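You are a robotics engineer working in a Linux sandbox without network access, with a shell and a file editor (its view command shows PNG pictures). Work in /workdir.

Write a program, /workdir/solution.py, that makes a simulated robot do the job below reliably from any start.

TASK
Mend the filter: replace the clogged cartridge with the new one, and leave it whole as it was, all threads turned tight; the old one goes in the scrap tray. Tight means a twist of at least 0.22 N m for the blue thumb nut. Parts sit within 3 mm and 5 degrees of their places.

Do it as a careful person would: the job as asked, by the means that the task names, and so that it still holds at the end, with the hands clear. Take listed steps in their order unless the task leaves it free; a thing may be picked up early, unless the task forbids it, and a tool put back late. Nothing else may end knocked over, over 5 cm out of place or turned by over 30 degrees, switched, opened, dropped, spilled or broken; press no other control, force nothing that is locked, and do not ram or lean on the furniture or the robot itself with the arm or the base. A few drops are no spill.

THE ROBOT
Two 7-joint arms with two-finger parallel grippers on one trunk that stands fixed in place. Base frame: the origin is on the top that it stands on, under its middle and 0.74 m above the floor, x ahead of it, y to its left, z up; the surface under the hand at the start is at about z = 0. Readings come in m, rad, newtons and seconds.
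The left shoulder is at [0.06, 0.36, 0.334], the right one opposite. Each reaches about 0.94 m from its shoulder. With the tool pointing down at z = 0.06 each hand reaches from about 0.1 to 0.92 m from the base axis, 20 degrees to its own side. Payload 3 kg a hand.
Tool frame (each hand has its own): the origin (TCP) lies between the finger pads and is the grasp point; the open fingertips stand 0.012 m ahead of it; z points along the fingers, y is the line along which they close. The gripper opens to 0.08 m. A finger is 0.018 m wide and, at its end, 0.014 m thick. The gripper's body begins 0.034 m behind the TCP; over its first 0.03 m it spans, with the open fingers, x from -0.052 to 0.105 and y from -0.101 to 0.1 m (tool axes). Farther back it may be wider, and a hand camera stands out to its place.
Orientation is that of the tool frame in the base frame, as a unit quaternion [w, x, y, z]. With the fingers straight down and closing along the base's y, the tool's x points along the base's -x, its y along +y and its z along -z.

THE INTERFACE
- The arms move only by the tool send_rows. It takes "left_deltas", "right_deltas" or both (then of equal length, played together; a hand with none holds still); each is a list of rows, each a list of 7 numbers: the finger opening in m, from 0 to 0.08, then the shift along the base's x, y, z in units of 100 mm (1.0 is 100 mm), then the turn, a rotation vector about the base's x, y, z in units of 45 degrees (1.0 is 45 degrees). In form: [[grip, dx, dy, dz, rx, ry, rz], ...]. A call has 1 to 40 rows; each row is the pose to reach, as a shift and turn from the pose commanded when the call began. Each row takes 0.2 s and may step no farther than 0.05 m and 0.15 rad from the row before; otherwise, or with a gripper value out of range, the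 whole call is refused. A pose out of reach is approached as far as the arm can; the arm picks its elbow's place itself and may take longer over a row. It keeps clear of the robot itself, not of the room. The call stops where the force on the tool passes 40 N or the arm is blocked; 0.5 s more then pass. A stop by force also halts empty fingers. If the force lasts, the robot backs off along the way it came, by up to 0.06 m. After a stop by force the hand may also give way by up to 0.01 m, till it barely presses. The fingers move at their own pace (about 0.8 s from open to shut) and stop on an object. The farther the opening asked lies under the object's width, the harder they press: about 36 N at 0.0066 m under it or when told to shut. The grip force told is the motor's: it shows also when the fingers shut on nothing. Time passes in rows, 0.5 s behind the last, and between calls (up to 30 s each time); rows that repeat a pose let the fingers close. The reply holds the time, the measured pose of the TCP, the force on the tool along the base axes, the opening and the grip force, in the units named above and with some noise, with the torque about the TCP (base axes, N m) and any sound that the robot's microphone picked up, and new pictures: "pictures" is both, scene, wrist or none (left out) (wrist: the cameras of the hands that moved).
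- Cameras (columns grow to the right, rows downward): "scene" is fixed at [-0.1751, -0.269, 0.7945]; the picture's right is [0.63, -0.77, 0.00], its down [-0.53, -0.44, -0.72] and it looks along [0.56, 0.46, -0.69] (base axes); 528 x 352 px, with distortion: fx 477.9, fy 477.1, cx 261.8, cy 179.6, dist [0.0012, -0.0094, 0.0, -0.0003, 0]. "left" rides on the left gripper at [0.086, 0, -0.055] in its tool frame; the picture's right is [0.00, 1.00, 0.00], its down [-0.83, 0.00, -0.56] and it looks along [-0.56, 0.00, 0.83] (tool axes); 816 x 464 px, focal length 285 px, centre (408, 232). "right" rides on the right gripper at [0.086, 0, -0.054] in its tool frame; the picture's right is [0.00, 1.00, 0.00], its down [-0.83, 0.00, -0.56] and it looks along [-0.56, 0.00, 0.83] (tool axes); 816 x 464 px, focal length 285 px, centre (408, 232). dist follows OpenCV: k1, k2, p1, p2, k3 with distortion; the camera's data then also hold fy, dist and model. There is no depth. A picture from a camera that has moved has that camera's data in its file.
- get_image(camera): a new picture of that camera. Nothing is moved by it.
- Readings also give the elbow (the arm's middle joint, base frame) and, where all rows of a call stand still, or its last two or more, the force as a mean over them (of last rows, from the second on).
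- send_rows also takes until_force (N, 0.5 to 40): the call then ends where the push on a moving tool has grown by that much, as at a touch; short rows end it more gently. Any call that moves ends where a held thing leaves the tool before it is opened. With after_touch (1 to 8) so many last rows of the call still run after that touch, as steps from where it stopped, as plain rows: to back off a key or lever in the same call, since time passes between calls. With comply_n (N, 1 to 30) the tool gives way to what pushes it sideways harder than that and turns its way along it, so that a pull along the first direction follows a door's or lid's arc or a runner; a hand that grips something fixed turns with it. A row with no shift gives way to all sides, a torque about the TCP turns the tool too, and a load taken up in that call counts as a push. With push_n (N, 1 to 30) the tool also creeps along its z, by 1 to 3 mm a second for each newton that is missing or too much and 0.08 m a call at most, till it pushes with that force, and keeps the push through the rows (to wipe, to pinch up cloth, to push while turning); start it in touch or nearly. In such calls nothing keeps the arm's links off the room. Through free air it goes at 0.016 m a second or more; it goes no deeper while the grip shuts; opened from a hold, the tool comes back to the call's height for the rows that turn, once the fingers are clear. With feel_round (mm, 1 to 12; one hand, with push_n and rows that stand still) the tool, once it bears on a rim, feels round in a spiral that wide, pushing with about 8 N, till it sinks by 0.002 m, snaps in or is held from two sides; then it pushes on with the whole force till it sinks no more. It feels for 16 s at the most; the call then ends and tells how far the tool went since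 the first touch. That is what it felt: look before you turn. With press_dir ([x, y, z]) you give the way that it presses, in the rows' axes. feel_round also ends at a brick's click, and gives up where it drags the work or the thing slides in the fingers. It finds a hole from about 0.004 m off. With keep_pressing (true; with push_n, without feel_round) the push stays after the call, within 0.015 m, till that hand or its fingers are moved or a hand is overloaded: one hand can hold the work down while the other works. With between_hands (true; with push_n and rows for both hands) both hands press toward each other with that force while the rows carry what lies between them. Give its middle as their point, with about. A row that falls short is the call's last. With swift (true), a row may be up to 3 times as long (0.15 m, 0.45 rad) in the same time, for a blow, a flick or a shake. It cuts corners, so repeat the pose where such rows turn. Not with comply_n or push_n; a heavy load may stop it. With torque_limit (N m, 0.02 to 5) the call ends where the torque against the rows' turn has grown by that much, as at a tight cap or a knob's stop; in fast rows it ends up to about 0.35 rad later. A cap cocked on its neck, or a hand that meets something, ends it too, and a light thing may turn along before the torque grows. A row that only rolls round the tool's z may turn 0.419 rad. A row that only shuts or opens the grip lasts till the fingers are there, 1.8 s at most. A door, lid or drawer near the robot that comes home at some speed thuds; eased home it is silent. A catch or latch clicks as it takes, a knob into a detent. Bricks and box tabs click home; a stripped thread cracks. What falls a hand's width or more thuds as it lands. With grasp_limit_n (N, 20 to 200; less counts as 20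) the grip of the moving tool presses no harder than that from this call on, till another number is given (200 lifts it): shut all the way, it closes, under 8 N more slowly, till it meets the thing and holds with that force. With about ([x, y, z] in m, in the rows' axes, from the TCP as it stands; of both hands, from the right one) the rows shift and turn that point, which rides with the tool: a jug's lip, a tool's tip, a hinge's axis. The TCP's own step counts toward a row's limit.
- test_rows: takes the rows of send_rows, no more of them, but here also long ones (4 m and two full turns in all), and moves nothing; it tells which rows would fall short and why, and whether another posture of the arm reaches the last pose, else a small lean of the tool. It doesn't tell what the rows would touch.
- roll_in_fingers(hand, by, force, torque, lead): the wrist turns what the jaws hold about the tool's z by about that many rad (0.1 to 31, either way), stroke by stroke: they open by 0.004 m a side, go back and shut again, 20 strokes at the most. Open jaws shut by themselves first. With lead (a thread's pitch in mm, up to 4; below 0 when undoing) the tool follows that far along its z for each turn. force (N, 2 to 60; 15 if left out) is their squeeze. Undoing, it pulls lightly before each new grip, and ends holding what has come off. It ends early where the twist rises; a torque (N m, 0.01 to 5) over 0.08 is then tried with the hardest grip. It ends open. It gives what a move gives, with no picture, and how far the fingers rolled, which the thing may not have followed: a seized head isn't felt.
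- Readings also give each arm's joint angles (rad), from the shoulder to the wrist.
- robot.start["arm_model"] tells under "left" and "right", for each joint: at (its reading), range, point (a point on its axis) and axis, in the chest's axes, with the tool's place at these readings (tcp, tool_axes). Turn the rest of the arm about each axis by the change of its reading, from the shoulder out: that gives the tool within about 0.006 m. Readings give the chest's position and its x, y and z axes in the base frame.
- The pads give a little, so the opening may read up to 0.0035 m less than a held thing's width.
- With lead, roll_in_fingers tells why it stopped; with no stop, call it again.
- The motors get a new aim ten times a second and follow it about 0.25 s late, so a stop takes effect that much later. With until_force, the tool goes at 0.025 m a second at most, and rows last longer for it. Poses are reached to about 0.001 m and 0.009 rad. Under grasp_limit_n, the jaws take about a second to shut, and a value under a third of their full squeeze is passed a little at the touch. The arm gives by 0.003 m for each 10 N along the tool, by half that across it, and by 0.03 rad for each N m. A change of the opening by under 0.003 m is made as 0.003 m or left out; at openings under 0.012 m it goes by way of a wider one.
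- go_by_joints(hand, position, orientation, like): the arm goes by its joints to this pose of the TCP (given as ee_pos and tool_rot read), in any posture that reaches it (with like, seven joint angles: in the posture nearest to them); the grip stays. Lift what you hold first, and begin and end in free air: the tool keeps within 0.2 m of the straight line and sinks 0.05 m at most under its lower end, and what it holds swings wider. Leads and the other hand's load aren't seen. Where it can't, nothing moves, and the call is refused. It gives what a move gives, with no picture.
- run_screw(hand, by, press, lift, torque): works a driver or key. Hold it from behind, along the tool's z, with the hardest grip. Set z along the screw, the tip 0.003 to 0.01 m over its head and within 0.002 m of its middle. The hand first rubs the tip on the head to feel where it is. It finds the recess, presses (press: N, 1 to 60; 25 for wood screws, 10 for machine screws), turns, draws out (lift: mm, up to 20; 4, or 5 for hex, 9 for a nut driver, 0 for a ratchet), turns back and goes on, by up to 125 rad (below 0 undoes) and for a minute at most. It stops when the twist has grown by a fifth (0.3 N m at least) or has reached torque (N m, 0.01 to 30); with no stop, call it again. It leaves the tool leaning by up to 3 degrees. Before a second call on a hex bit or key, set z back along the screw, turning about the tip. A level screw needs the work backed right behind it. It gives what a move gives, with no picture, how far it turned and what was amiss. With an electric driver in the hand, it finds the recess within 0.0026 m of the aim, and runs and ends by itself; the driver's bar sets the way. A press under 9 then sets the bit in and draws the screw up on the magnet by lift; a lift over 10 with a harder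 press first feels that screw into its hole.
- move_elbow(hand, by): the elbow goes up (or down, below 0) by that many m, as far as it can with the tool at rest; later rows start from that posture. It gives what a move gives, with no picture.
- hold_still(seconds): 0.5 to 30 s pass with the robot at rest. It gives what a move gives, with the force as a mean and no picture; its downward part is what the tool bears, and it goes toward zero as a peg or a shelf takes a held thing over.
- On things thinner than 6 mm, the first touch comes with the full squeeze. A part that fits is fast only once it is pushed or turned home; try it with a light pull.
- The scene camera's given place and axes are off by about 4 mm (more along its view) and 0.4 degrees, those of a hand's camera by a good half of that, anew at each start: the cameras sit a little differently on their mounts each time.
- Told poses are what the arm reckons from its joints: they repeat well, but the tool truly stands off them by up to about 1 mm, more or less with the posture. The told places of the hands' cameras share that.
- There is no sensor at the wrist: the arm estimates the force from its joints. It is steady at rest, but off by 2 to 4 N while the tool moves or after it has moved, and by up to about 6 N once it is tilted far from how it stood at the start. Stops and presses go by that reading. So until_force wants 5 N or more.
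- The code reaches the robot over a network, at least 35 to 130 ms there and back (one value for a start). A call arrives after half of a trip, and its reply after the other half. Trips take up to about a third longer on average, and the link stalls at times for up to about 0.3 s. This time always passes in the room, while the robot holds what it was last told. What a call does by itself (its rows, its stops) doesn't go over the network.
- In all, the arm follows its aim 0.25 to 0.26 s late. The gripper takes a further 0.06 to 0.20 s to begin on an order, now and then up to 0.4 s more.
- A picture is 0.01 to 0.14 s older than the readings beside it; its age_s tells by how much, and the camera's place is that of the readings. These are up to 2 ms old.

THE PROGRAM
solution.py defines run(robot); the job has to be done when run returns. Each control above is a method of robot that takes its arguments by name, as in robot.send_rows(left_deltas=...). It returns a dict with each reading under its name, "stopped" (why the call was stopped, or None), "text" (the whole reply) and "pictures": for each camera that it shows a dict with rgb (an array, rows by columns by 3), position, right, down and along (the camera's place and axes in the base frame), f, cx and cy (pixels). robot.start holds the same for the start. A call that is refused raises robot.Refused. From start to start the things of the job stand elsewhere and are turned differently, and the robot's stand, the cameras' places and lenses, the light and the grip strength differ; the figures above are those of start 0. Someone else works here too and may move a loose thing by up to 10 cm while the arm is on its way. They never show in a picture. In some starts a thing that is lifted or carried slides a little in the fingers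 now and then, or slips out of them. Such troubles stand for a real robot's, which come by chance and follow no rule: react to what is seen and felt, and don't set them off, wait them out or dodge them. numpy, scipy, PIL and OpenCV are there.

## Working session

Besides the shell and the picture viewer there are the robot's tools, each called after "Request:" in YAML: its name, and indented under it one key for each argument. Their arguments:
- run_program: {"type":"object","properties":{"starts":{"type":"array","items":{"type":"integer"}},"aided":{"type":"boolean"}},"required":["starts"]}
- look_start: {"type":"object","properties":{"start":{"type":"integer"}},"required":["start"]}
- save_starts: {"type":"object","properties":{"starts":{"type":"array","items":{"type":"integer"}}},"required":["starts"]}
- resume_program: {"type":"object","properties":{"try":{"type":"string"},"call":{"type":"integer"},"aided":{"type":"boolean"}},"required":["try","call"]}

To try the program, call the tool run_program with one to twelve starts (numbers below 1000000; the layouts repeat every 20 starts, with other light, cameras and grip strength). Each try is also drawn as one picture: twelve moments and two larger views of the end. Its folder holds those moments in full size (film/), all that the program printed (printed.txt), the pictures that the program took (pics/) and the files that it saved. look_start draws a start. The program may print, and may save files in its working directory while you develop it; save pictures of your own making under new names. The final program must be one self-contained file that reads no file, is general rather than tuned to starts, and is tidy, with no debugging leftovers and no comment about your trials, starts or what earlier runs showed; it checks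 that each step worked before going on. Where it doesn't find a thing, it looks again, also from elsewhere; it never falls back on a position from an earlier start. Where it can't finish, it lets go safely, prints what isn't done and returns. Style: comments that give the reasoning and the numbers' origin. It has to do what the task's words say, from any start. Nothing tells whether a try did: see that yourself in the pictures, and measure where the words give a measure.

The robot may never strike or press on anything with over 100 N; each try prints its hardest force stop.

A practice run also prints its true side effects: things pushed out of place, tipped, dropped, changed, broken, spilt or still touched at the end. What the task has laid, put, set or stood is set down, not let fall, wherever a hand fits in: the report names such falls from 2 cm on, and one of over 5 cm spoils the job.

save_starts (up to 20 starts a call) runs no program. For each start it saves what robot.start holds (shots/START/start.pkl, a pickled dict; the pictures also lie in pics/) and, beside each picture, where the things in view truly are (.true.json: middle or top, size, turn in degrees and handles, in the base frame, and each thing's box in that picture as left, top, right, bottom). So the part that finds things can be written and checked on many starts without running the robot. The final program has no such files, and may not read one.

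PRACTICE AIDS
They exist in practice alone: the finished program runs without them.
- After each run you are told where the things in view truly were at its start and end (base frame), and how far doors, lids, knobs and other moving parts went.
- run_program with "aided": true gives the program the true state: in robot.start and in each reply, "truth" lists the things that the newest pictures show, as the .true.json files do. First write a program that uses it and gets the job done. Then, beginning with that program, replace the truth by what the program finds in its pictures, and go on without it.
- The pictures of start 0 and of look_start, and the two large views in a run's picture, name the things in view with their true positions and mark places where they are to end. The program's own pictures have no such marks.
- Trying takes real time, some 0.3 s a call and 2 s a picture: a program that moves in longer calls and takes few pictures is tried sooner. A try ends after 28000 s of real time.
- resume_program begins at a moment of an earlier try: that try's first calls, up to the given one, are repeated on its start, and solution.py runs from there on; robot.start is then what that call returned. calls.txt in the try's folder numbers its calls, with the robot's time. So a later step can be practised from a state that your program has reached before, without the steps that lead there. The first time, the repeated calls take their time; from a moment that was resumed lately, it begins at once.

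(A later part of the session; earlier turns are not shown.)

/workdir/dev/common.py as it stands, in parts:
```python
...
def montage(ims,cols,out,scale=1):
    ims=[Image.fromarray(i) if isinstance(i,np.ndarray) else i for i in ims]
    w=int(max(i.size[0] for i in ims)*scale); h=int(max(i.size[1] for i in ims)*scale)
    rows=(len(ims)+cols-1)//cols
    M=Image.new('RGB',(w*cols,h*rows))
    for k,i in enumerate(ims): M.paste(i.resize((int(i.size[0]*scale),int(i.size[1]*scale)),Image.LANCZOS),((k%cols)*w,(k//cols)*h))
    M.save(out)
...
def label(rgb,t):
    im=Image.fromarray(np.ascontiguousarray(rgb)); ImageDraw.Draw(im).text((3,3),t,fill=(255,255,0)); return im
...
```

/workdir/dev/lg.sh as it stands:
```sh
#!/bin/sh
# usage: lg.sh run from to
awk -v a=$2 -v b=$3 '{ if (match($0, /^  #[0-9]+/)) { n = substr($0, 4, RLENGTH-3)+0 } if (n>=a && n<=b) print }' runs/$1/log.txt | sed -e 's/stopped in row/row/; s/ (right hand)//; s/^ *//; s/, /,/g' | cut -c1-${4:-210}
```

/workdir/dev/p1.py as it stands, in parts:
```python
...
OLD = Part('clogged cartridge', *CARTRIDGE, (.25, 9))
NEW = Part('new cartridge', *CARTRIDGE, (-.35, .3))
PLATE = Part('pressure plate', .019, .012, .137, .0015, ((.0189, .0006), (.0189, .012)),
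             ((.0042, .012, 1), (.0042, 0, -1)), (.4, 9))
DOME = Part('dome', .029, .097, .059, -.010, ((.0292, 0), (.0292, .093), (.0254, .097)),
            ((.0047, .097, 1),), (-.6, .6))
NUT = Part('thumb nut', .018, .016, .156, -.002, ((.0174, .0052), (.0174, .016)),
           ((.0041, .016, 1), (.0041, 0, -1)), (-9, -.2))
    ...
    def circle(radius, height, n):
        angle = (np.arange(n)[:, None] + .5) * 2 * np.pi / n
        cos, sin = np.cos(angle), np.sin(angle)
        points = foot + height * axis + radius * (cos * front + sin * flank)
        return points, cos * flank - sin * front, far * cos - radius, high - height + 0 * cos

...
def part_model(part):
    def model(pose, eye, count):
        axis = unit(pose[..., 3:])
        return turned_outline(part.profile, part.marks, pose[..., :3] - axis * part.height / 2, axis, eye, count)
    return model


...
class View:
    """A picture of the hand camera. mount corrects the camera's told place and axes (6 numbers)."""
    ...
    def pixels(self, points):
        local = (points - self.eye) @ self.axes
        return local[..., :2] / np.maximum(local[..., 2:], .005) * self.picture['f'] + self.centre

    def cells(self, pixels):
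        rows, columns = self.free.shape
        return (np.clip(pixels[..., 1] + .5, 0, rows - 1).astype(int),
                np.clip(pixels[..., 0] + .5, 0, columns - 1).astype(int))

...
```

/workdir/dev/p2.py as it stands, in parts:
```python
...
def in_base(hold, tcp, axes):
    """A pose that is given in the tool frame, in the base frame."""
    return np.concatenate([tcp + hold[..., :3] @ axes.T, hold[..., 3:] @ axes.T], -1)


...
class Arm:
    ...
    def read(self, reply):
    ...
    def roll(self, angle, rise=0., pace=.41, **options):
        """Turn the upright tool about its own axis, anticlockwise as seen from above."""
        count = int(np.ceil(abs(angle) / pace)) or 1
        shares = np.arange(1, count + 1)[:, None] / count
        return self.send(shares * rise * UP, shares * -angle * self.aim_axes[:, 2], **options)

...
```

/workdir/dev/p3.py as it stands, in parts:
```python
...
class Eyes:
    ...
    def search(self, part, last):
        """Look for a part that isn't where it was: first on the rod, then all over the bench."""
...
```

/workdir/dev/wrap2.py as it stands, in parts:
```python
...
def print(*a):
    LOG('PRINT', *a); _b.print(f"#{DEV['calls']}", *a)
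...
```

```bash
cd /workdir; dev/lg.sh 014_start7 190 213 230; dev/lg.sh 014_start7 246 345 230 | grep -v -E "peck|travel|rise<"; grep -m1 -A3 "#116 " runs/014_start16/log.txt | cut -c150-700
```

```text
#190 t=348/553 r go<travel<look_at<pick p=[402.5,45.4,213.1] F=[1.1,-1.0,0.3] Tz=-0.09 w=0.0797 q4=2.26 q7=-1.09
#191 t=352/556 r go<travel<look_at<pick p=[456.3,78.7,210.3] F=[0.9,-0.9,0.4] Tz=-0.05 w=0.0797 q4=2.03 q7=-2.85
#192 shot 40 look_at<pick<put_on
fit track<pick<put_on q=0.54 x=[456.7,78.7,57.3] [-0.0,-0.0,1.0] d=[0.3,0.2,-0.2]
#193 t=353/557 r go<travel<pick<put_on p=[456.4,78.9,200.8] F=[1.3,-0.8,1.7] Tz=-0.05 w=0.0797 q4=2.03 q7=-2.84
#194 t=354/558 r jaws<pick<put_on p=[456.4,78.9,200.9] F=[1.4,-0.8,1.7] Tz=-0.06 w=0.0797 q4=2.03 q7=-2.84
#195 t=357/560 r go<lower<pick<put_on p=[456.9,78.6,136.6] F=[1.5,-0.2,2.2] Tz=-0.06 w=0.0797 q4=2.05 q7=-2.77
#196 shot 41 pick<put_on
fit track<pick<put_on q=0.48 x=[456.3,78.8,57.7] [-0.0,-0.0,1.0] d=[-0.4,0.1,0.1]
#197 t=360/562 r go<lower<pick<put_on p=[456.7,78.4,95.7] F=[2.0,-0.6,2.0] Tz=0.03 w=0.0797 q4=2.04 q7=-2.72
#198 shot 42 pick<put_on
fit track<pick<put_on q=0.55 x=[456.5,78.9,57.9] [-0.0,-0.0,1.0] d=[-0.2,0.2,0.3]
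#199 t=362/567 r jaws<pick<put_on p=[456.8,78.4,95.9] F=[2.0,-0.6,2.1] Tz=0.02 w=0.0572 q4=2.04 q7=-2.72
#200 t=363/569 r go<rise<lift<pick p=[456.7,78.3,106.5] F=[1.8,-0.1,-0.2] Tz=0.02 w=0.0572 q4=2.04 q7=-2.73 || dome=[0.456,0.078,0.068] tilt 0 yaw -175.0
#201 t=366/573 r go<rise<lift<pick p=[456.7,78.6,275.7] F=[0.8,-1.1,-0.5] Tz=0.0 w=0.0572 q4=1.98 q7=-2.92 || dome=[0.456,0.078,0.237] tilt 0 yaw -175.0
#202 t=370/579 r go<travel<thread_on<put_on p=[397.6,42.6,276.1] F=[0.8,-0.8,0.1] Tz=0.01 w=0.0572 q4=2.22 q7=-1.04 || dome=[0.397,0.044,0.238] tilt 0 yaw 70.0
#203 t=374/584 r go<travel<thread_on<put_on p=[344.4,10.1,275.7] F=[2.3,-1.0,-0.9] Tz=-0.04 w=0.0572 q4=2.42 q7=0.60 || dome=[0.346,0.01,0.237] tilt 0 yaw -32.0
#204 shot 43 check_hold<thread_on<put_on
best check_hold<thread_on<put_on q=0.30 x=[-5.8,0.2,39.4] [-0.021,0.0,-0.999] d=[-6.0,0.2,1.1]
fit thread_on<put_on q=0.58 x=[344.5,11.1,856.6] [] d=[-0.0,0.4,1.2]
#205 t=375/586 r go<thread_on<put_on p=[337.5,9.9,269.8] F=[1.6,-0.3,-0.5] Tz=-0.03 w=0.0572 q4=2.45 q7=0.60 || dome=[0.339,0.01,0.231] tilt 1 yaw -32.0
#206 t=379/593 r go<lower<thread_on<put_on p=[337.9,10.1,175.3] F=[1.1,-1.2,2.4] Tz=-0.05 w=0.0572 q4=2.53 q7=0.83 || dome=[0.339,0.01,0.137] tilt 1 yaw -32.0
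#207 t=380/595 r go<settle<thread_on<put_on p=[337.8,9.9,174.4] F=[0.7,-0.3,2.5] Tz=-0.06 w=0.0572 q4=2.53 q7=0.84
#208 t=381/597 r go<settle<thread_on<put_on p=[337.8,9.9,174.5] F=[0.7,-0.3,2.4] Tz=-0.06 w=0.0572 q4=2.53 q7=0.84
#209 t=383/602 r sink<peck<thread_on<put_on p=[337.6,10.1,168.7] F=[0.8,-0.1,1.9] Tz=-0.01 w=0.0572 q4=2.53 q7=0.87 row 7: the force on the tool changed by as much as was asked || dome=[0.34,0.01,0.13] tilt 2 yaw -32.0
#210 t=384/605 r go<peck<thread_on<put_on p=[337.9,10.1,171.1] F=[1.0,-0.7,0.1] Tz=-0.12 w=0.0572 q4=2.52 q7=0.86 || dome=[0.34,0.01,0.133] tilt 1 yaw -32.0
#211 t=385/606 r go<peck<thread_on<put_on p=[338.6,11.1,170.7] F=[0.9,-1.1,0.5] Tz=-0.06 w=0.0572 q4=2.52 q7=0.87
#212 t=387/610 r sink<peck<thread_on<put_on p=[338.7,11.3,168.6] F=[1.1,-1.7,0.9] Tz=-0.06 w=0.0572 q4=2.52 q7=0.87 row 4: the force on the tool changed by as much as was asked || dome=[0.34,0.011,0.13] tilt 1 yaw -32.0
#213 t=387/611 r go<peck<thread_on<put_on p=[338.8,11.0,170.6] F=[0.9,-0.5,0.3] Tz=-0.07 w=0.0572 q4=2.52 q7=0.87 || dome=[0.34,0.011,0.132] tilt 1 yaw -32.0
#246 shot 46 look_at<look_over<set_down<take_stock
fit track<look_over<set_down q=0.56 x=[390.4,-139.0,57.3] [-0.0,-0.0,1.0] d=[-4.5,-0.8,-0.2]
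#248 shot 47 look_at<take_stock
fit find_flat<find_head<take_stock q=0.57 x=[344.3,10.6,852.2] [] d=[-0.2,-0.5,-4.4]
#250 shot 48 look_at<take_stock
fit find_flat<find_tray<take_stock q=0.64 x=[369.4,204.4,1.4] [] d=[-0.0,0.0,1.2]
#252 shot 49 look_at<look_over<take_stock
fit track<look_over<take_stock q=0.79 x=[275.9,-77.6,16.6] [-0.0,-0.0,1.0] d=[0.2,0.2,-0.2]
#254 shot 50 look_at<look_over<take_stock
fit track<look_over<take_stock q=0.72 x=[370.1,204.8,52.2] [-0.0,0.0,1.0] d=[-0.2,-0.0,0.2]
#256 shot 51 look_at<look_over<take_stock
fit track<look_over<take_stock q=0.60 x=[390.3,-139.1,57.0] [-0.0,-0.0,1.0] d=[-0.1,-0.1,-0.3]
#258 shot 52 look_at<pick<put_on
fit track<pick<put_on q=0.59 x=[390.4,-139.1,56.8] [-0.0,-0.0,1.0] d=[0.1,0.1,-0.2]
#260 t=447/718 r jaws<pick<put_on p=[390.1,-138.8,201.1] F=[1.0,-0.9,0.8] Tz=0.01 w=0.0799 q4=2.70 q7=0.30
#261 t=450/720 r go<lower<pick<put_on p=[390.5,-138.6,135.4] F=[1.2,-0.3,2.1] Tz=0.06 w=0.0799 q4=2.73 q7=0.50
#262 shot 53 pick<put_on
fit track<pick<put_on q=0.64 x=[390.0,-139.2,57.6] [-0.0,-0.0,1.0] d=[-0.5,-0.1,0.6]
#263 t=453/723 r go<lower<pick<put_on p=[390.3,-138.8,94.9] F=[0.4,-0.9,1.6] Tz=0.05 w=0.0799 q4=2.72 q7=0.86
#264 shot 54 pick<put_on
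fit track<pick<put_on q=0.55 x=[389.7,-139.2,58.2] [-0.0,-0.0,1.0] d=[-0.8,-0.1,1.2]
#265 t=454/728 r jaws<pick<put_on p=[390.3,-139.0,94.9] F=[0.5,-1.1,1.6] Tz=0.05 w=0.0578 q4=2.72 q7=0.85
#269 shot 55 check_hold<thread_on<put_on
best check_hold<thread_on<put_on q=0.34 x=[0.2,0.5,36.8] [-0.019,0.0,-1.0] d=[0.3,0.5,-1.1]
fit thread_on<put_on q=0.56 x=[344.5,10.9,852.1] [] d=[0.1,0.3,-0.1]
#270 t=461/738 r go<thread_on<put_on p=[344.1,10.8,267.1] F=[1.8,-0.7,0.7] Tz=0.04 w=0.0578 q4=2.42 q7=0.49 || dome=[0.344,0.011,0.23] tilt 1 yaw -32.0
#271 t=466/744 r go<lower<thread_on<put_on p=[344.0,10.0,171.9] F=[1.2,-0.7,0.2] Tz=-0.01 w=0.0578 q4=2.51 q7=0.60 || dome=[0.344,0.01,0.135] tilt 1 yaw -32.0
#272 t=467/745 r go<settle<thread_on<put_on p=[344.5,10.8,172.7] F=[1.2,-1.4,0.1] Tz=-0.08 w=0.0578 q4=2.50 q7=0.59
#273 t=468/746 r go<settle<thread_on<put_on p=[344.0,9.9,172.3] F=[1.0,-1.2,0.2] Tz=-0.06 w=0.0578 q4=2.51 q7=0.60
#302 t=501/836 r jaws<let_go<put_on p=[344.2,10.4,144.4] F=[0.1,0.2,1.5] Tz=0.05 w=0.0797 q4=2.50 q7=0.46
#306 shot 56 look_at<finish
fit find_flat<find_head<finish q=0.50 x=[344.5,11.3,856.5] [] d=[0.0,0.4,4.4]
best on_rod<finish q=0.48 x=[344.4,11.4,108.0] [-0.001,-0.0,1.0] d=[-0.0,0.1,1.5]
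#308 shot 57 look_at<pick<put_on
fit track<pick<put_on q=0.76 x=[275.9,-77.4,16.5] [-0.0,-0.0,1.0] d=[-0.0,0.2,-0.1]
#310 t=509/844 r jaws<pick<put_on p=[274.9,-77.5,200.9] F=[2.0,-1.2,1.8] Tz=0.0 w=0.0578 q4=2.81 q7=-0.26
#311 t=515/848 r go<lower<pick<put_on p=[275.4,-77.9,62.9] F=[1.4,-0.4,1.9] Tz=0.01 w=0.0578 q4=2.80 q7=0.63
#312 shot 58 pick<put_on
fit track<pick<put_on q=0.76 x=[275.1,-78.0,17.3] [-0.0,-0.0,1.0] d=[-0.9,-0.6,0.7]
#313 t=518/851 r go<lower<pick<put_on p=[275.3,-77.6,22.4] F=[2.1,-0.3,2.3] Tz=-0.03 w=0.0578 q4=2.71 q7=0.94
#314 shot 59 pick<put_on
fit track<pick<put_on q=0.65 x=[275.0,-78.1,17.6] [-0.0,-0.0,1.0] d=[-0.9,-0.7,1.0]
#315 t=519/853 r jaws<pick<put_on p=[275.2,-77.8,22.4] F=[2.0,-0.3,2.4] Tz=-0.03 w=0.0351 q4=2.71 q7=0.94
#319 shot 60 check_hold<thread_on<put_on
best check_hold<thread_on<put_on q=0.54 x=[2.4,0.5,3.9] [-0.018,0.0,-0.999] d=[3.3,0.5,-1.9]
fit thread_on<put_on q=0.48 x=[344.2,11.2,856.0] [] d=[-0.3,-0.1,-0.5]
#320 t=526/864 r go<thread_on<put_on p=[346.5,10.5,194.3] F=[1.2,-1.4,2.1] Tz=0.03 w=0.0351 q4=2.48 q7=0.54 || nut=[0.346,0.01,0.189] tilt 1 yaw -43.0
#321 t=527/865 r go<lower<thread_on<put_on p=[346.3,10.6,190.0] F=[1.3,-0.9,2.2] Tz=-0.01 w=0.0351 q4=2.49 q7=0.54 || nut=[0.346,0.01,0.185] tilt 1 yaw -43.0
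#322 t=528/866 r go<settle<thread_on<put_on p=[346.1,10.7,190.3] F=[1.2,-0.9,2.1] Tz=-0.01 w=0.0351 q4=2.49 q7=0.54
#323 t=529/868 r go<settle<thread_on<put_on p=[346.6,11.4,190.2] F=[2.4,-1.7,1.8] Tz=-0.05 w=0.0351 q4=2.49 q7=0.55
#324 t=531/870 r sink<feel<thread_on<put_on p=[347.6,11.6,187.6] F=[2.3,-0.7,1.8] Tz=-0.03 w=0.0351 q4=2.49 q7=0.55 row 4: the force on the tool changed by as much as was asked || nut=[0.347,0.012,0.182] tilt 1 yaw -44.0
#325 t=541/903 r feel<thread_on<put_on p=[344.9,9.6,177.0] F=[1.8,-1.6,9.6] Tz=0.02 w=0.0351 q4=2.50 q7=0.55 the right tool went since the first touch: [-0.0028,-0.0022,-0.0105] || nut=[0.344,0.01,0.171] tilt 0 yaw -44.0
#326 t=542/906 r sink<feel<thread_on<put_on p=[344.9,9.6,177.0] F=[0.6,-0.5,3.0] Tz=-0.05 w=0.0351 q4=2.50 q7=0.56 row 2: the force on the tool changed by as much as was asked
#327 t=547/922 r feel<thread_on<put_on p=[344.8,9.5,177.0] F=[2.5,0.7,-0.3] Tz=-0.01 w=0.0351 q4=2.51 q7=0.56 the right tool went since the first touch: [0.0,-0.0001,0.0] row 3: it sank and bears again,or is held from two sides
#328 t=548/925 r sink<feel<thread_on<put_on p=[344.8,9.5,177.0] F=[0.9,-0.6,0.3] Tz=-0.04 w=0.0351 q4=2.51 q7=0.56 row 2: the force on the tool changed by as much as was asked
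#329 t=553/937 r feel<thread_on<put_on p=[344.8,9.5,176.9] F=[3.5,1.1,-0.9] Tz=-0.16 w=0.0351 q4=2.51 q7=0.56 the right tool went since the first touch: [0.0,-0.0001,-0.0001] row 3: it sank and bears again,or is held from two side
#330 t=554/940 r sink<feel<thread_on<put_on p=[344.8,9.5,176.9] F=[1.9,-0.8,0.6] Tz=-0.17 w=0.0351 q4=2.51 q7=0.56 row 2: the force on the tool changed by as much as was asked
#331 t=558/952 r feel<thread_on<put_on p=[344.9,9.5,176.9] F=[0.7,-1.7,1.9] Tz=-0.03 w=0.0351 q4=2.51 q7=0.56 the right tool went since the first touch: [0.0,0.0,0.0] row 3: it sank and bears again,or is held from two sides
#332 t=559/955 r sink<feel<thread_on<put_on p=[344.9,9.5,176.9] F=[0.8,-1.1,1.6] Tz=-0.03 w=0.0351 q4=2.51 q7=0.56 row 2: the force on the tool changed by as much as was asked
#335 shot 61 check_hold<thread_on<put_on
best check_hold<thread_on<put_on q=0.57 x=[1.6,0.7,5.6] [-0.062,0.001,-0.997] d=[-0.9,0.2,1.7]
fit thread_on<put_on q=0.23 x=[344.2,9.1,846.5] [] d=[-0.0,-2.1,-9.5]
PRINT Setback: the filter has moved,or the thumb nut has turned in the fingers.
#337 shot 62 check_hold<set_down<take_stock
best check_hold<set_down<take_stock q=0.57 x=[0.3,0.8,6.3] [-0.055,0.001,-0.998] d=[-1.2,0.1,0.7]
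#338 t=571/975 r go<lower<set_down<take_stock p=[276.4,-90.0,33.2] F=[1.1,-0.8,0.6] Tz=0.07 w=0.0351 q4=2.74 q7=-0.57 || nut=[0.276,-0.09,0.027] tilt 2 yaw -23.0
#339 t=573/978 r set_down<take_stock p=[276.2,-90.1,23.3] F=[1.1,-0.8,1.4] Tz=-0.06 w=0.0351 q4=2.70 q7=-0.69 row 7: the force on the tool changed by as much as was asked || nut=[0.276,-0.09,0.017] tilt 2 yaw -23.0
#340 t=574/979 r jaws<let_go<set_down<take_stock p=[276.2,-90.1,23.3] F=[1.1,-0.7,1.2] Tz=-0.07 w=0.0581 q4=2.70 q7=-0.69 || nut=[0.276,-0.09,0.017] tilt 0 yaw -23.0
#344 shot 63 look_at<look_over<set_down<take_stock
fit track<look_over<set_down q=0.76 x=[275.9,-89.3,16.9] [-0.0,0.0,1.0] d=[0.6,0.5,-0.1]
proached as far as the arm can: row 21 (row 21: the arm would meet the robot's body; short by 0.005 m and 0.0 rad) || plate=[0.237, 0.263, 0.093] tilt 0 yaw -68.0

0.19] tilt 0 yaw -68.0
```

```bash
cd /workdir; cat dev/vt.py; cat dev/common.py | head -60; python - <<'EOF'
import pickle,glob
d=pickle.load(open(sorted(glob.glob('runs/014_start9/shot_*check_hold*'))[0],'rb'))
print(d['truth']['nut']); print(d['job'])
EOF
```

```text
import sys,time; sys.path.insert(0,'dev')
from common import *
from p1 import *
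PARTS=dict(nut=NUT,dome=DOME,plate=PLATE,old=OLD,new=NEW)
def tool(s):
    r=s['r']; return np.array(r['right_ee_pos']),Rotation.from_quat(np.roll(r['right_tool_rot'],-1)).as_matrix()
def mkview(s,mount=np.zeros(6)):
    return View(s['pic'],*tool(s),s['r']['right_gripper_width'],mount)
def draw(v,models,box=None,k=3):
    im=cv2.resize(v.picture['rgb'],None,fx=k,fy=k,interpolation=cv2.INTER_CUBIC); allp=[]
    for P,T,W in models:
        uv=v.pixels(P)[W]; allp.append(uv)
        for p in uv:
            ok=v.free[v.cells(p)]
            cv2.circle(im,tuple(int(q) for q in ((p+.5)*k-.5)*16),14,(0,255,0) if ok else (255,0,255),-1,cv2.LINE_AA,4)
    if box is None:
        a=np.vstack(allp); lo=np.maximum(a.min(0)-12,0).astype(int); hi=(a.max(0)+12).astype(int); box=(*lo,*hi)
    return im[box[1]*k:box[3]*k,box[0]*k:box[2]*k]
def place(t,off=0): 
    return np.r_[t['centre'][:2],(np.radians(t['yaw']+off)+np.pi/2)%np.pi-np.pi/2]
RUNS=('011_start6','011_start13','011_start3','011_start11','010_start0','010_start7','011_start9','011_start10','011_start5','011_start4')
import json,pickle,numpy as np
def truth(s):
    T={}
    for c in ['scene','left','right']:
        j=json.load(open(f'/workdir/shots/{s}/pics/000_{c}.true.json'))
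        for t in j['things']:
            if 'centre' in t: T[t['name']]=t
    return T
def start(s): return pickle.load(open(f'/workdir/shots/{s}/start.pkl','rb'))
import glob,os
from PIL import Image, ImageDraw
def montage(ims,cols,out,scale=1):
    ims=[Image.fromarray(i) if isinstance(i,np.ndarray) else i for i in ims]
    w=int(max(i.size[0] for i in ims)*scale); h=int(max(i.size[1] for i in ims)*scale)
    rows=(len(ims)+cols-1)//cols
    M=Image.new('RGB',(w*cols,h*rows))
    for k,i in enumerate(ims): M.paste(i.resize((int(i.size[0]*scale),int(i.size[1]*scale)),Image.LANCZOS),((k%cols)*w,(k//cols)*h))
    M.save(out)
def shots(run,pat='*'):
    return [dict(pickle.load(open(f,'rb')),name=os.path.basename(f)) for f in sorted(glob.glob(f'/workdir/runs/{run}*/shot_{pat}.pkl'))]
def label(rgb,t):
    im=Image.fromarray(np.ascontiguousarray(rgb)); ImageDraw.Draw(im).text((3,3),t,fill=(255,255,0)); return im
def ray(pic,u,v):
    return np.array(pic['along'])+np.array(pic['right'])*(u-pic['cx'])/pic['f']+np.array(pic['down'])*(v-pic['cy'])/pic['f']
def onz(pic,u,v,z):
    d=ray(pic,u,v); p=np.array(pic['position']); return p+d*(z-p[2])/d[2]
def proj(pic,P):
    d=np.asarray(P,float)-np.array(pic['position']); w=d@np.array(pic['along'])
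    return np.stack([pic['cx']+pic['f']*(d@np.array(pic['right']))/w,pic['cy']+pic['f']*(d@np.array(pic['down']))/w],-1)
import cv2
def ortho(pic,z,x0,x1,y0,y1,res):
    xs=np.arange(x1,x0,-res); ys=np.arange(y1,y0,-res)
    X,Y=np.meshgrid(xs,ys,indexing='ij'); P=np.stack([X,Y,np.full_like(X,z)],-1)
    uv=proj(pic,P).astype(np.float32); w=(P-pic['position'])@pic['along']; uv[w<=0]=-10
    return cv2.remap(pic['rgb'],uv[...,0]-.5,uv[...,1]-.5,cv2.INTER_LINEAR)
{'name': 'blue thumb nut', 'centre': [0.284, -0.086, 0.197], 'size': [0.036, 0.036, 0.016], 'yaw': -67.0, 'tilt': 0, 'foot_top_z': [0.189, 0.205]}
{'board': array([0.37253184, 0.06307505, 0.0490474 ]), 'tray': array([0.36110644, 0.28677088, 0.05061954]), 'head': array([0.31968618, 0.07417654, 0.20762891]), 'stack': ['clogged cartridge', 'pressure plate', 'dome'], 'poses': {'clogged cartridge': array([0.31968618, 0.07417654, 0.098     , 0.        , 0.        ,
       1.        ]), 'pressure plate': array([0.31968618, 0.07417654, 0.143     , 0.        , 0.        ,
       1.        ]), 'dome': array([0.31968618, 0.07417654, 0.1075    , 0.        , 0.        ,
       1.        ]), 'new cartridge': array([ 0.39017384, -0.22574849,  0.04767572,  0.        ,  0.        ,
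        1.        ])}, 'mount': array([-2.09103630e-03,  1.68171877e-03,  3.50697931e-03, -4.34088729e-03,
       -9.34160413e-04, -4.14586625e-05]), 'held': 'thumb nut', 'hold': array([ 7.16015038e-06, -0.00000000e+00,  5.78008634e-03, -1.23876089e-03,
        0.00000000e+00, -9.99999233e-01]), 'sound': 0, 'missing': {}, 'grip': 0.0}
```

```bash
cd /workdir; dev/lg.sh 014_start9 64 215 240 | grep -E "PRINT|check_hold|left the tool|confirm|look_over |set_down<take_off p" | head -70
```

```text
#68 t=136/270 r go<travel<set_down<take_off p=[301.6,-8.2,201.9] F=[-0.9,0.5,-0.4] Tz=0.14 w=0.0349 q4=2.62 q7=-1.56 || nut=[0.301,-0.008,0.196] tilt 1 yaw 43.0
#69 t=140/277 r go<travel<set_down<take_off p=[284.4,-85.8,202.3] F=[-1.3,1.2,-0.1] Tz=0.1 w=0.0349 q4=2.83 q7=0.09 || nut=[0.284,-0.086,0.197] tilt 0 yaw -67.0
#70 shot 12 check_hold<set_down<take_off
best check_hold<set_down<take_off q=0.33 x=[0.7,0.2,4.1] [-0.013,0.0,-1.0] d=[0.6,0.2,-1.7]
#71 t=145/284 r go<lower<set_down<take_off p=[283.5,-85.2,99.6] F=[-1.9,-0.4,-0.9] Tz=0.02 w=0.0128 q4=2.87 q7=0.33 row 21: the held thing left the tool || nut=[0.336,-0.096,0.018] tilt 178 yaw -144.0
PRINT Setback: row 21: the held thing left the tool; the commanded pose is now the measured one.
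#78 t=156/295 r go<travel<look_at<look_over p=[389.9,-225.8,210.0] F=[-0.4,-0.2,-0.1] Tz=-0.05 w=0.08 q4=2.82 q7=0.15
#82 t=160/301 r go<travel<look_at<confirm p=[334.8,-94.3,209.6] F=[-0.3,1.0,0.6] Tz=0.11 w=0.08 q4=2.74 q7=0.49
#83 shot 17 look_at<confirm<search<find_missing
#84 t=164/305 r go<travel<look_at<confirm p=[334.3,-94.3,209.7] F=[-0.1,-1.0,1.0] Tz=0.07 w=0.08 q4=2.75 q7=-1.06
#85 shot 18 look_at<confirm<search<find_missing
fit confirm<search<find_missing q=0.65 x=[336.7,-94.0,12.5] [-0.183,-0.004,0.975] d=[2.1,0.2,-2.3]
fit confirm<search<find_missing q=0.75 x=[336.3,-94.2,17.3] [0.053,0.051,-0.991] d=[1.7,0.0,2.6]
#97 t=182/332 r go<travel<set_down<take_off p=[451.5,162.4,275.8] F=[-0.4,-0.2,-0.4] Tz=0.08 w=0.057 q4=1.71 q7=0.89 || dome=[0.453,0.162,0.237] tilt 0 yaw -63.0
#98 shot 22 check_hold<set_down<take_off
best check_hold<set_down<take_off q=0.38 x=[-0.9,1.2,37.4] [0.0,0.001,-1.0] d=[-0.4,1.2,-1.1]
#99 t=189/345 r go<lower<set_down<take_off p=[451.3,162.5,105.0] F=[-1.5,0.0,0.4] Tz=0.16 w=0.057 q4=1.78 q7=1.00 || dome=[0.452,0.163,0.067] tilt 0 yaw -63.0
#100 t=191/349 r set_down<take_off p=[451.5,162.7,96.0] F=[-1.6,-0.8,1.8] Tz=0.09 w=0.057 q4=1.78 q7=1.00 row 7: the force on the tool changed by as much as was asked || dome=[0.452,0.163,0.058] tilt 0 yaw -63.0
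#101 t=192/351 r jaws<let_go<set_down<take_off p=[451.5,162.7,95.9] F=[-1.7,-0.7,1.5] Tz=0.08 w=0.08 q4=1.78 q7=1.00
#104 t=196/354 r go<travel<look_at<look_over p=[452.0,163.6,210.1] F=[-1.2,0.1,-0.3] Tz=0.12 w=0.08 q4=1.76 q7=1.17
#117 t=211/380 r go<travel<set_down<take_off p=[451.4,-77.7,201.8] F=[-1.0,0.4,0.0] Tz=0.05 w=0.0349 q4=2.44 q7=1.15 || plate=[0.451,-0.078,0.195] tilt 0 yaw -94.0
#118 shot 27 check_hold<set_down<take_off
best check_hold<set_down<take_off q=0.60 x=[3.0,0.5,5.4] [-0.025,-0.0,-0.999] d=[2.9,0.5,-1.6]
#119 t=219/393 r go<lower<set_down<take_off p=[451.7,-77.2,30.9] F=[-0.7,-0.5,1.3] Tz=0.07 w=0.0349 q4=2.40 q7=1.53 || plate=[0.452,-0.078,0.024] tilt 0 yaw -94.0
#120 t=221/397 r set_down<take_off p=[452.1,-76.9,22.0] F=[0.3,-0.4,0.6] Tz=0.08 w=0.0346 q4=2.39 q7=1.54 row 7: the force on the tool changed by as much as was asked || plate=[0.452,-0.078,0.015] tilt 0 yaw -96.0
#121 t=222/399 r jaws<let_go<set_down<take_off p=[451.7,-77.2,21.9] F=[-0.4,-0.8,-0.5] Tz=0.06 w=0.0598 q4=2.39 q7=1.54
#124 t=228/403 r go<travel<look_at<look_over p=[449.9,-74.5,209.9] F=[-1.1,-0.6,0.5] Tz=0.0 w=0.0797 q4=2.43 q7=0.62
#138 t=244/423 r go<rise<lift<pick p=[318.8,75.8,219.2] F=[-1.3,0.4,0.7] Tz=0.08 w=0.0013 q4=2.34 q7=1.07 row 4: the held thing left the tool || old=[0.32,0.073,0.098] tilt 0 yaw -78.0
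PRINT Setback: row 4: the held thing left the tool; the commanded pose is now the measured one.
#144 t=252/431 r go<travel<look_at<look_over p=[389.1,-225.9,209.8] F=[-0.9,1.1,0.7] Tz=0.05 w=0.0797 q4=2.83 q7=0.20
#146 t=254/433 r go<travel<look_at<look_over p=[335.9,-94.6,209.6] F=[-1.7,-1.8,0.7] Tz=0.01 w=0.0797 q4=2.74 q7=0.53
#148 t=257/435 r go<travel<look_at<look_over p=[452.8,165.1,209.7] F=[-2.6,0.0,0.3] Tz=0.02 w=0.0797 q4=1.76 q7=1.17
#150 t=260/438 r go<travel<look_at<look_over p=[452.0,-76.4,210.0] F=[-0.5,-0.4,1.4] Tz=0.08 w=0.0797 q4=2.43 q7=0.61
#168 shot 44 check_hold<set_down<scrap<take_off
best check_hold<set_down<scrap q=0.56 x=[-2.4,0.9,42.9] [0.017,0.003,-0.995] d=[-2.6,0.9,-0.3]
#174 t=295/484 r go<travel<look_at<look_over p=[362.6,288.4,210.0] F=[-0.2,-1.3,-0.5] Tz=0.06 w=0.08 q4=1.44 q7=1.41
#188 shot 49 check_hold<thread_on<put_on
best check_hold<thread_on<put_on q=0.48 x=[-0.8,0.9,44.0] [0.001,0.001,-0.999] d=[-0.8,0.9,0.0]
PRINT Setback: the pressure plate is no longer where it was.
#208 t=351/544 r go<travel<look_at<look_over p=[336.1,-94.1,209.6] F=[-2.0,0.0,0.4] Tz=0.14 w=0.0797 q4=2.72 q7=0.40
#210 t=354/546 r go<travel<look_at<look_over p=[452.4,164.5,209.7] F=[-1.7,-1.4,0.1] Tz=0.05 w=0.0797 q4=1.75 q7=1.27
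#212 t=356/548 r go<travel<look_at<look_over p=[451.6,-76.1,209.9] F=[-1.8,-1.4,-0.7] Tz=0.01 w=0.0797 q4=2.43 q7=0.60
#214 t=360/551 r go<travel<look_at<look_over p=[360.2,288.0,209.7] F=[-1.3,-0.3,-0.4] Tz=0.06 w=0.0797 q4=1.44 q7=1.46
```

```bash
cd /workdir; dev/lg.sh 014_start9 200 204 240; dev/lg.sh 014_start9 216 510 250 | grep -E "PRINT|best check_hold|left the tool|fit confirm|changed by|tilt ([3-9]|[1-9][0-9]+) |best on_rod" | grep -v "sink<peck" | cut -c1-260| head -70
```

```text
#200 t=335/530 r jaws<pick<put_on p=[451.0,-75.6,201.3] F=[-1.0,0.8,0.6] Tz=0.02 w=0.0598 q4=2.44 q7=1.17
#201 t=341/535 r go<lower<pick<put_on p=[451.0,-75.7,63.1] F=[-0.9,0.6,1.9] Tz=-0.01 w=0.0598 q4=2.41 q7=1.59 || plate=[0.473,-0.147,0.015] tilt 0 yaw -96.0
#202 shot 52 pick<put_on
fit track<pick<put_on q=0.05 x=[450.9,-75.0,15.6] [-0.0,0.0,1.0] d=[-0.3,0.8,0.0]
PRINT Setback: the pressure plate is no longer where it was.
#203 t=343/537 r go<rise<travel<look_at p=[450.7,-76.1,201.0] F=[-0.6,0.0,1.1] Tz=0.02 w=0.0598 q4=2.44 q7=1.17
#204 t=345/539 r go<travel<look_at<take_stock p=[318.5,75.6,260.0] F=[-0.1,0.0,-0.4] Tz=0.06 w=0.0797 q4=2.31 q7=0.97
fit confirm<search<find_missing q=0.90 x=[473.2,-145.0,15.3] [-0.021,-0.002,0.985] d=[0.7,-0.7,-1.7]
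fit confirm<search<find_missing q=0.90 x=[473.2,-145.0,15.8] [0.025,0.004,-0.986] d=[0.7,-0.7,-1.2]
best check_hold<thread_on<put_on q=0.59 x=[-0.8,1.2,7.2] [0.006,0.0,-1.0] d=[-0.3,1.2,-0.2]
#239 t=397/592 r sink<feel<thread_on<put_on p=[318.8,74.7,187.0] F=[-0.3,-1.3,0.2] Tz=0.06 w=0.0371 q4=2.35 q7=0.49 row 5: the force on the tool changed by as much as was asked || plate=[0.32,0.075,0.18] tilt 0 yaw -82.0
#241 t=405/610 r sink<feel<thread_on<put_on p=[318.4,73.8,150.5] F=[-0.9,0.2,1.0] Tz=0.08 w=0.0371 q4=2.35 q7=0.40 row 15: the force on the tool changed by as much as was asked || plate=[0.319,0.074,0.143] tilt 0 yaw -82.0
best on_rod<finish q=0.66 x=[318.9,76.0,142.8] [-0.0,-0.0,1.0] d=[0.0,-0.0,-0.2]
best check_hold<thread_on<put_on q=0.39 x=[0.7,1.2,37.9] [-0.001,0.001,-1.0] d=[0.7,1.2,-0.3]
best on_rod<finish q=0.50 x=[320.0,75.8,108.0] [-0.0,0.0,1.0] d=[0.2,0.1,1.5]
best check_hold<set_down<bring_within_grip q=0.53 x=[-1.2,-0.8,44.3] [0.001,0.0,-1.0] d=[-1.4,-0.8,1.1]
#300 t=496/756 r set_down<bring_within_grip<put_on p=[430.2,125.7,91.6] F=[-0.4,0.9,0.8] Tz=0.15 w=0.039 q4=1.96 q7=-3.34 row 8: the force on the tool changed by as much as was asked || old=[0.43,0.125,0.048] tilt 0 yaw 149.0
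best check_hold<set_down<scrap q=0.50 x=[-2.2,1.3,43.4] [-0.002,0.0,-1.0] d=[-2.0,1.3,-0.1]
#325 t=552/818 r set_down<scrap p=[361.1,287.9,94.7] F=[-0.8,-1.4,-0.1] Tz=0.27 w=0.039 q4=1.44 q7=0.68 row 8: the force on the tool changed by as much as was asked || old=[0.362,0.288,0.052] tilt 0 yaw -75.0
best check_hold<set_down<bring_within_grip q=0.49 x=[-0.3,-0.9,46.5] [0.005,-0.0,-1.0] d=[-0.5,-0.9,3.4]
#346 t=591/866 r set_down<bring_within_grip<put_on p=[429.8,125.4,93.8] F=[-0.7,-0.3,1.1] Tz=0.06 w=0.039 q4=1.97 q7=-3.31 row 8: the force on the tool changed by as much as was asked || old=[0.43,0.125,0.048] tilt 0 yaw 150.0
best check_hold<set_down<scrap q=0.52 x=[-1.8,0.9,43.6] [0.02,0.001,-0.999] d=[-1.3,0.9,0.2]
#371 t=645/924 r set_down<scrap p=[361.3,288.7,94.6] F=[-3.5,-0.2,0.9] Tz=0.03 w=0.039 q4=1.44 q7=0.67 row 8: the force on the tool changed by as much as was asked || old=[0.362,0.288,0.052] tilt 0 yaw -75.0
best check_hold<set_down<bring_within_grip q=0.49 x=[0.3,-0.9,43.5] [-0.004,-0.0,-1.0] d=[-0.2,-0.9,0.1]
#392 t=684/975 r set_down<bring_within_grip<put_on p=[430.0,125.6,91.4] F=[-0.3,-0.3,-0.3] Tz=0.09 w=0.039 q4=1.96 q7=-3.31 row 8: the force on the tool changed by as much as was asked || old=[0.43,0.125,0.048] tilt 0 yaw 150.0
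best check_hold<set_down<scrap q=0.50 x=[-2.1,1.1,42.9] [0.018,0.001,-0.999] d=[-1.5,1.1,-0.3]
#417 t=738/1037 r set_down<scrap p=[360.8,288.0,101.4] F=[-1.2,-1.4,-0.1] Tz=0.13 w=0.0387 q4=1.44 q7=0.67 row 4: the force on the tool changed by as much as was asked || old=[0.362,0.288,0.052] tilt 0 yaw -74.0
PRINT Setback: the clogged cartridge did not come to rest where it should.
best check_hold<set_down<take_stock q=0.57 x=[-2.0,1.6,50.3] [0.024,0.002,-1.0] d=[0.1,0.5,7.4]
best check_hold<set_down<take_stock q=0.61 x=[-2.1,1.4,50.3] [0.024,0.001,-1.0] d=[-0.0,-0.2,-0.0]
#425 t=758/1068 r set_down<take_stock p=[415.6,-80.2,97.8] F=[-0.9,1.3,1.2] Tz=0.05 w=0.0387 q4=2.48 q7=0.04 row 7: the force on the tool changed by as much as was asked || old=[0.416,-0.08,0.049] tilt 1 yaw -75.0
best check_hold<set_down<scrap q=0.55 x=[-0.0,1.1,43.3] [0.024,0.002,-0.998] d=[-0.4,1.1,-0.3]
#455 t=805/1124 r set_down<scrap p=[361.8,287.9,94.4] F=[-0.1,-0.4,1.3] Tz=0.07 w=0.0403 q4=1.44 q7=0.70 row 8: the force on the tool changed by as much as was asked || old=[0.361,0.287,0.052] tilt 0 yaw -90.0
#471 t=825/1149 r go<rise<lift<pick p=[361.2,288.7,187.7] F=[-0.5,0.6,0.5] Tz=0.04 w=0.0109 q4=1.44 q7=0.72 row 5: the held thing left the tool || old=[0.364,0.306,0.052] tilt 0 yaw -92.0
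PRINT Setback: row 5: the held thing left the tool; the commanded pose is now the measured one.
fit confirm<search<find_missing q=0.71 x=[363.4,308.1,51.7] [-0.004,-0.011,1.0] d=[-0.1,0.3,-0.2]
fit confirm<search<find_missing q=0.71 x=[363.4,308.1,51.7] [0.004,0.011,-1.0] d=[-0.1,0.3,-0.2]
#496 t=865/1190 r go<rise<lift<pick p=[363.1,307.7,214.2] F=[-2.1,-0.9,-1.5] Tz=0.01 w=0.0138 q4=1.31 q7=0.79 row 6: the held thing left the tool || old=[0.383,0.309,0.041] tilt 79 yaw -114.0 tray=[0.364,0.287,0.024] tilt 0 yaw -88.0
PRINT Setback: row 6: the held thing left the tool; the commanded pose is now the measured one.
#497 t=866/1192 r jaws<take_stock p=[362.8,307.5,214.2] F=[-1.8,0.0,-0.8] Tz=0.02 w=0.0301 q4=1.31 q7=0.79 || old=[0.378,0.296,0.034] tilt 90 yaw -42.0
fit confirm<search<find_missing q=0.54 x=[377.8,298.7,31.5] [0.668,0.738,0.012] d=[-2.4,-1.1,1.8]
fit confirm<search<find_missing q=0.54 x=[377.8,298.7,31.5] [-0.668,-0.737,-0.012] d=[-2.4,-1.1,1.8]
PRINT The thumb nut cannot be found or reached.
PRINT Not done: fitting the thumb nut
```

View /workdir/runs/014_start9/film.png

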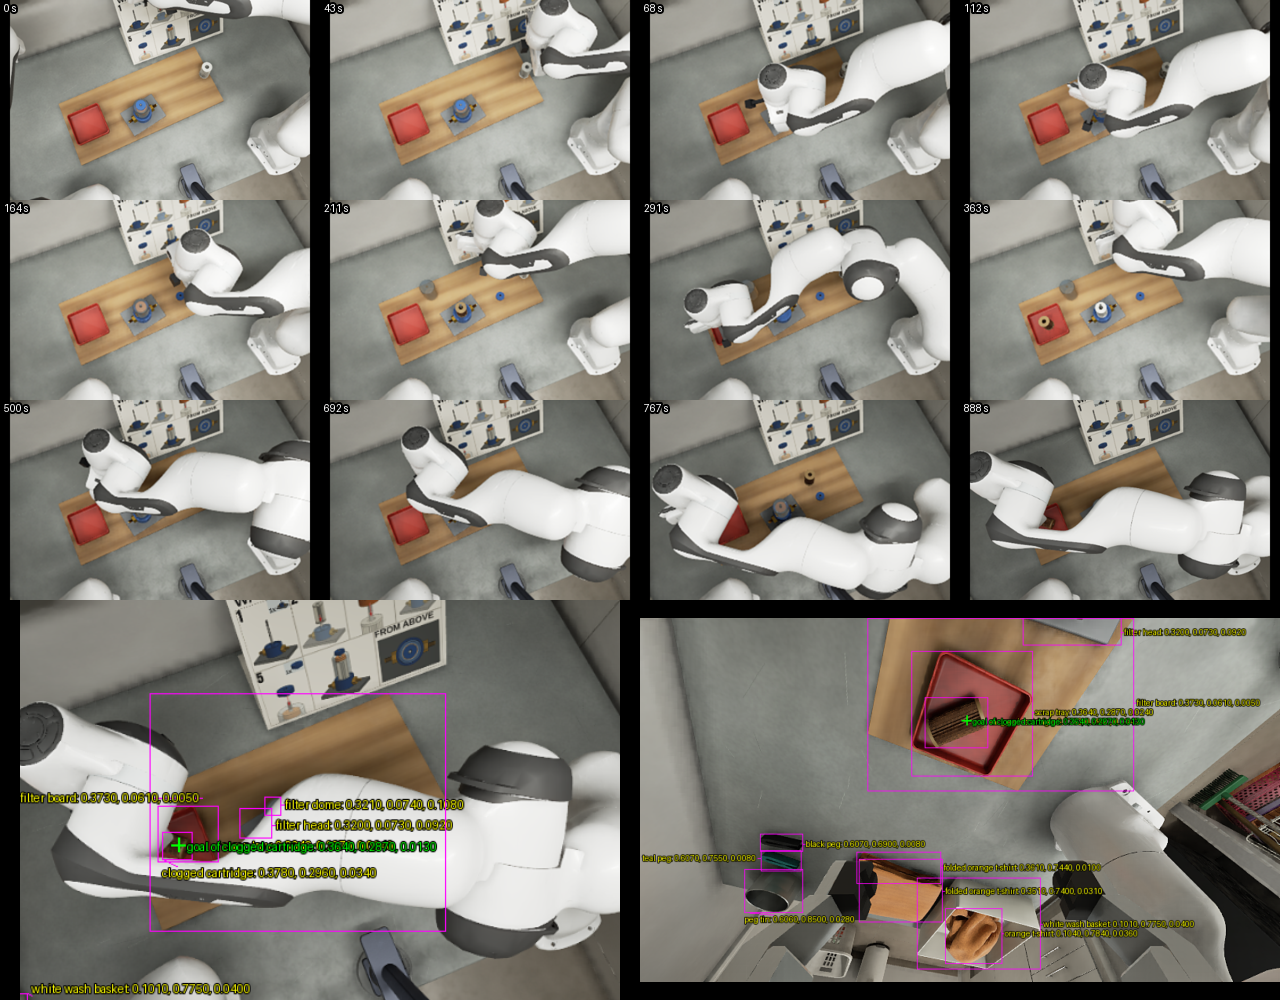

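```bash
cd /workdir; cat > dev/slides.py <<'EOF'
import re,sys,glob,numpy as np
for f in sorted(glob.glob(f'runs/{sys.argv[1]}*/log.txt')):
    last=None; out=[]
    for l in open(f):
        m=re.match(r'  #(\d+) t=(\d+)/\d+ r (\S+) p=(\[.*?\]) .* w=([\d.]+)',l)
        if not m: continue
        n,t,who,p,w=m.groups(); p=np.array(eval(p))
        if 'let_go' in who or who.startswith('jaws'): last=None; continue
        if 'left the tool' in l: out.append(f'#{n} OUT {who[:24]} z={p[2]:.0f} '+l.split('||')[-1].strip()[:70]); last=None; continue
        if not re.search('lift|set_down|thread_on',who) or 'look' in who or 'peck' in who or 'feel' in who: continue
        for name,c,tilt in re.findall(r'(nut|plate|dome|old|new)=(\[.*?\]) tilt (\d+)',l):
            d=np.array(eval(c))*1000-p
            if np.hypot(*d[:2])<12 and -62<d[2]<0 and abs(float(w)-dict(nut=.034,plate=.036,dome=.057,old=.04,new=.04)[name])<.003:
                cur=(name,np.hypot(*d[:2]),d[2],int(tilt))
                if last and last[0]==name and (abs(cur[2]-last[2])>2 or abs(cur[1]-last[1])>2 or abs(cur[3]-last[3])>2):
                    out.append(f'#{n} {name} {who[:24]} side {last[1]:.1f}->{cur[1]:.1f} z {last[2]:.1f}->{cur[2]:.1f} tilt {last[3]}->{cur[3]}')
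                last=cur; break
    print(f.split('/')[1],*out,sep='\n   ')
EOF
python dev/slides.py 014
```

```text
014_start0
   #230 OUT go<lower<set_down<take_s z=211 head=[0.22, 0.07, 0.092] tilt 0 yaw 29.0 new=[0.323, -0.055, 0.048] ti
014_start1
014_start10
014_start12
014_start16
   #116 plate go<lower<set_down<take_o side 0.9->0.6 z -7.3->-11.5 tilt 0->0
014_start2
014_start3
   #235 OUT go<lower<set_down<leave z=214 head=[0.294, 0.164, 0.092] tilt 0 yaw 32.0 plate=[0.293, 0.164, 0.143]
014_start4
014_start5
   #168 OUT go<rise<set_down<take_st z=215 #168 t=238/639 r go<rise<set_down<take_stock p=[338.9, -166.5, 215.2] 
   #303 OUT go<rise<lift<pick z=88 plate=[0.271, 0.023, 0.015] tilt 0 yaw -84.0
014_start7
   #238 dome go<travel<set_down<take_ side 1.6->4.0 z -38.5->-37.8 tilt 2->5
014_start8
014_start9
   #71 OUT go<lower<set_down<take_o z=100 nut=[0.336, -0.096, 0.018] tilt 178 yaw -144.0
   #138 OUT go<rise<lift<pick z=219 old=[0.32, 0.073, 0.098] tilt 0 yaw -78.0
   #342 old go<travel<set_down<bring side 0.5->0.1 z -42.8->-45.4 tilt 0->0
   #416 old go<lower<set_down<scrap side 1.6->1.3 z -42.3->-49.8 tilt 0->0
   #471 OUT go<rise<lift<pick z=188 old=[0.364, 0.306, 0.052] tilt 0 yaw -92.0
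   #496 OUT go<rise<lift<pick z=214 old=[0.383, 0.309, 0.041] tilt 79 yaw -114.0 tray=[0.364, 0.287, 0.024
```

```bash
cd /workdir; cat > dev/vt.py <<'EOF'
import sys,time; sys.path.insert(0,'/workdir/dev')
from common import *
exec(open('/workdir/dev/p1.py').read()+open('/workdir/dev/p2.py').read()+open('/workdir/dev/p3.py').read())
PARTS=dict(nut=NUT,dome=DOME,plate=PLATE,old=OLD,new=NEW)
BYNAME={p.name:p for p in PARTS.values()}; SHORT={p.name:k for k,p in PARTS.items()}
def tool(s):
    r=s['r']; return np.array(r['right_ee_pos']),Rotation.from_quat(np.roll(r['right_tool_rot'],-1)).as_matrix()
def mkview(s,mount=None):
    j=s.get('job')
    if mount is None: mount=j['mount'] if j else np.zeros(6)
    return View(s['pic'],*tool(s),s['r']['right_gripper_width']+(.005 if j and j['held'] else 0),mount)
def draw(v,models,box=None,k=3):
    im=cv2.resize(v.picture['rgb'],None,fx=k,fy=k,interpolation=cv2.INTER_CUBIC); allp=[]
    for i,(P,T,W) in enumerate(models):
        uv=v.pixels(P)[W]; allp.append(uv)
        for p in uv:
            ok=v.free[v.cells(p)]
            cv2.circle(im,tuple(int(q) for q in ((p+.5)*k-.5)*16),14,[(0,255,0),(255,0,0),(255,255,0)][i%3] if ok else (255,0,255),-1,cv2.LINE_AA,4)
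    if box is None:
        a=np.vstack(allp); lo=np.maximum(a.min(0)-12,0).astype(int); hi=(a.max(0)+12).astype(int); box=(*lo,*hi)
    return im[box[1]*k:box[3]*k,box[0]*k:box[2]*k]
def place(t,off=0): 
    return np.r_[t['centre'][:2],(np.radians(t['yaw']+off)+np.pi/2)%np.pi-np.pi/2]
def allshots(pat,runs='014'):
    for f in sorted(glob.glob(f'/workdir/runs/{runs}*/shot_{pat}.pkl')):
        yield dict(pickle.load(open(f,'rb')),name=f.split('/')[-2]+'/'+os.path.basename(f)[5:8])
def shot(run,n):
    f=glob.glob(f'/workdir/runs/{run}/shot_{n:03d}_*.pkl')[0]; return dict(pickle.load(open(f,'rb')),name=f'{run}/{n}')
EOF
cat > dev/h1.py <<'EOF'
from vt import *
ims=[]
for run,n in (('014_start7',43),('014_start12',25),('014_start7',60),('014_start9',12),('014_start9',44),('014_start9',27)):
    s=shot(run,n); v=mkview(s); j=s['job']; part=BYNAME[j['held']]
    m=part_model(part)(in_base(j['hold'],*tool(s)),v.eye,48)
    ims.append(label(draw(v,[m],box=(300,130,516,400),k=2),s['name']))
montage(ims,3,'dev/a.png')
EOF
python dev/h1.py
```

```text
(no output)
```

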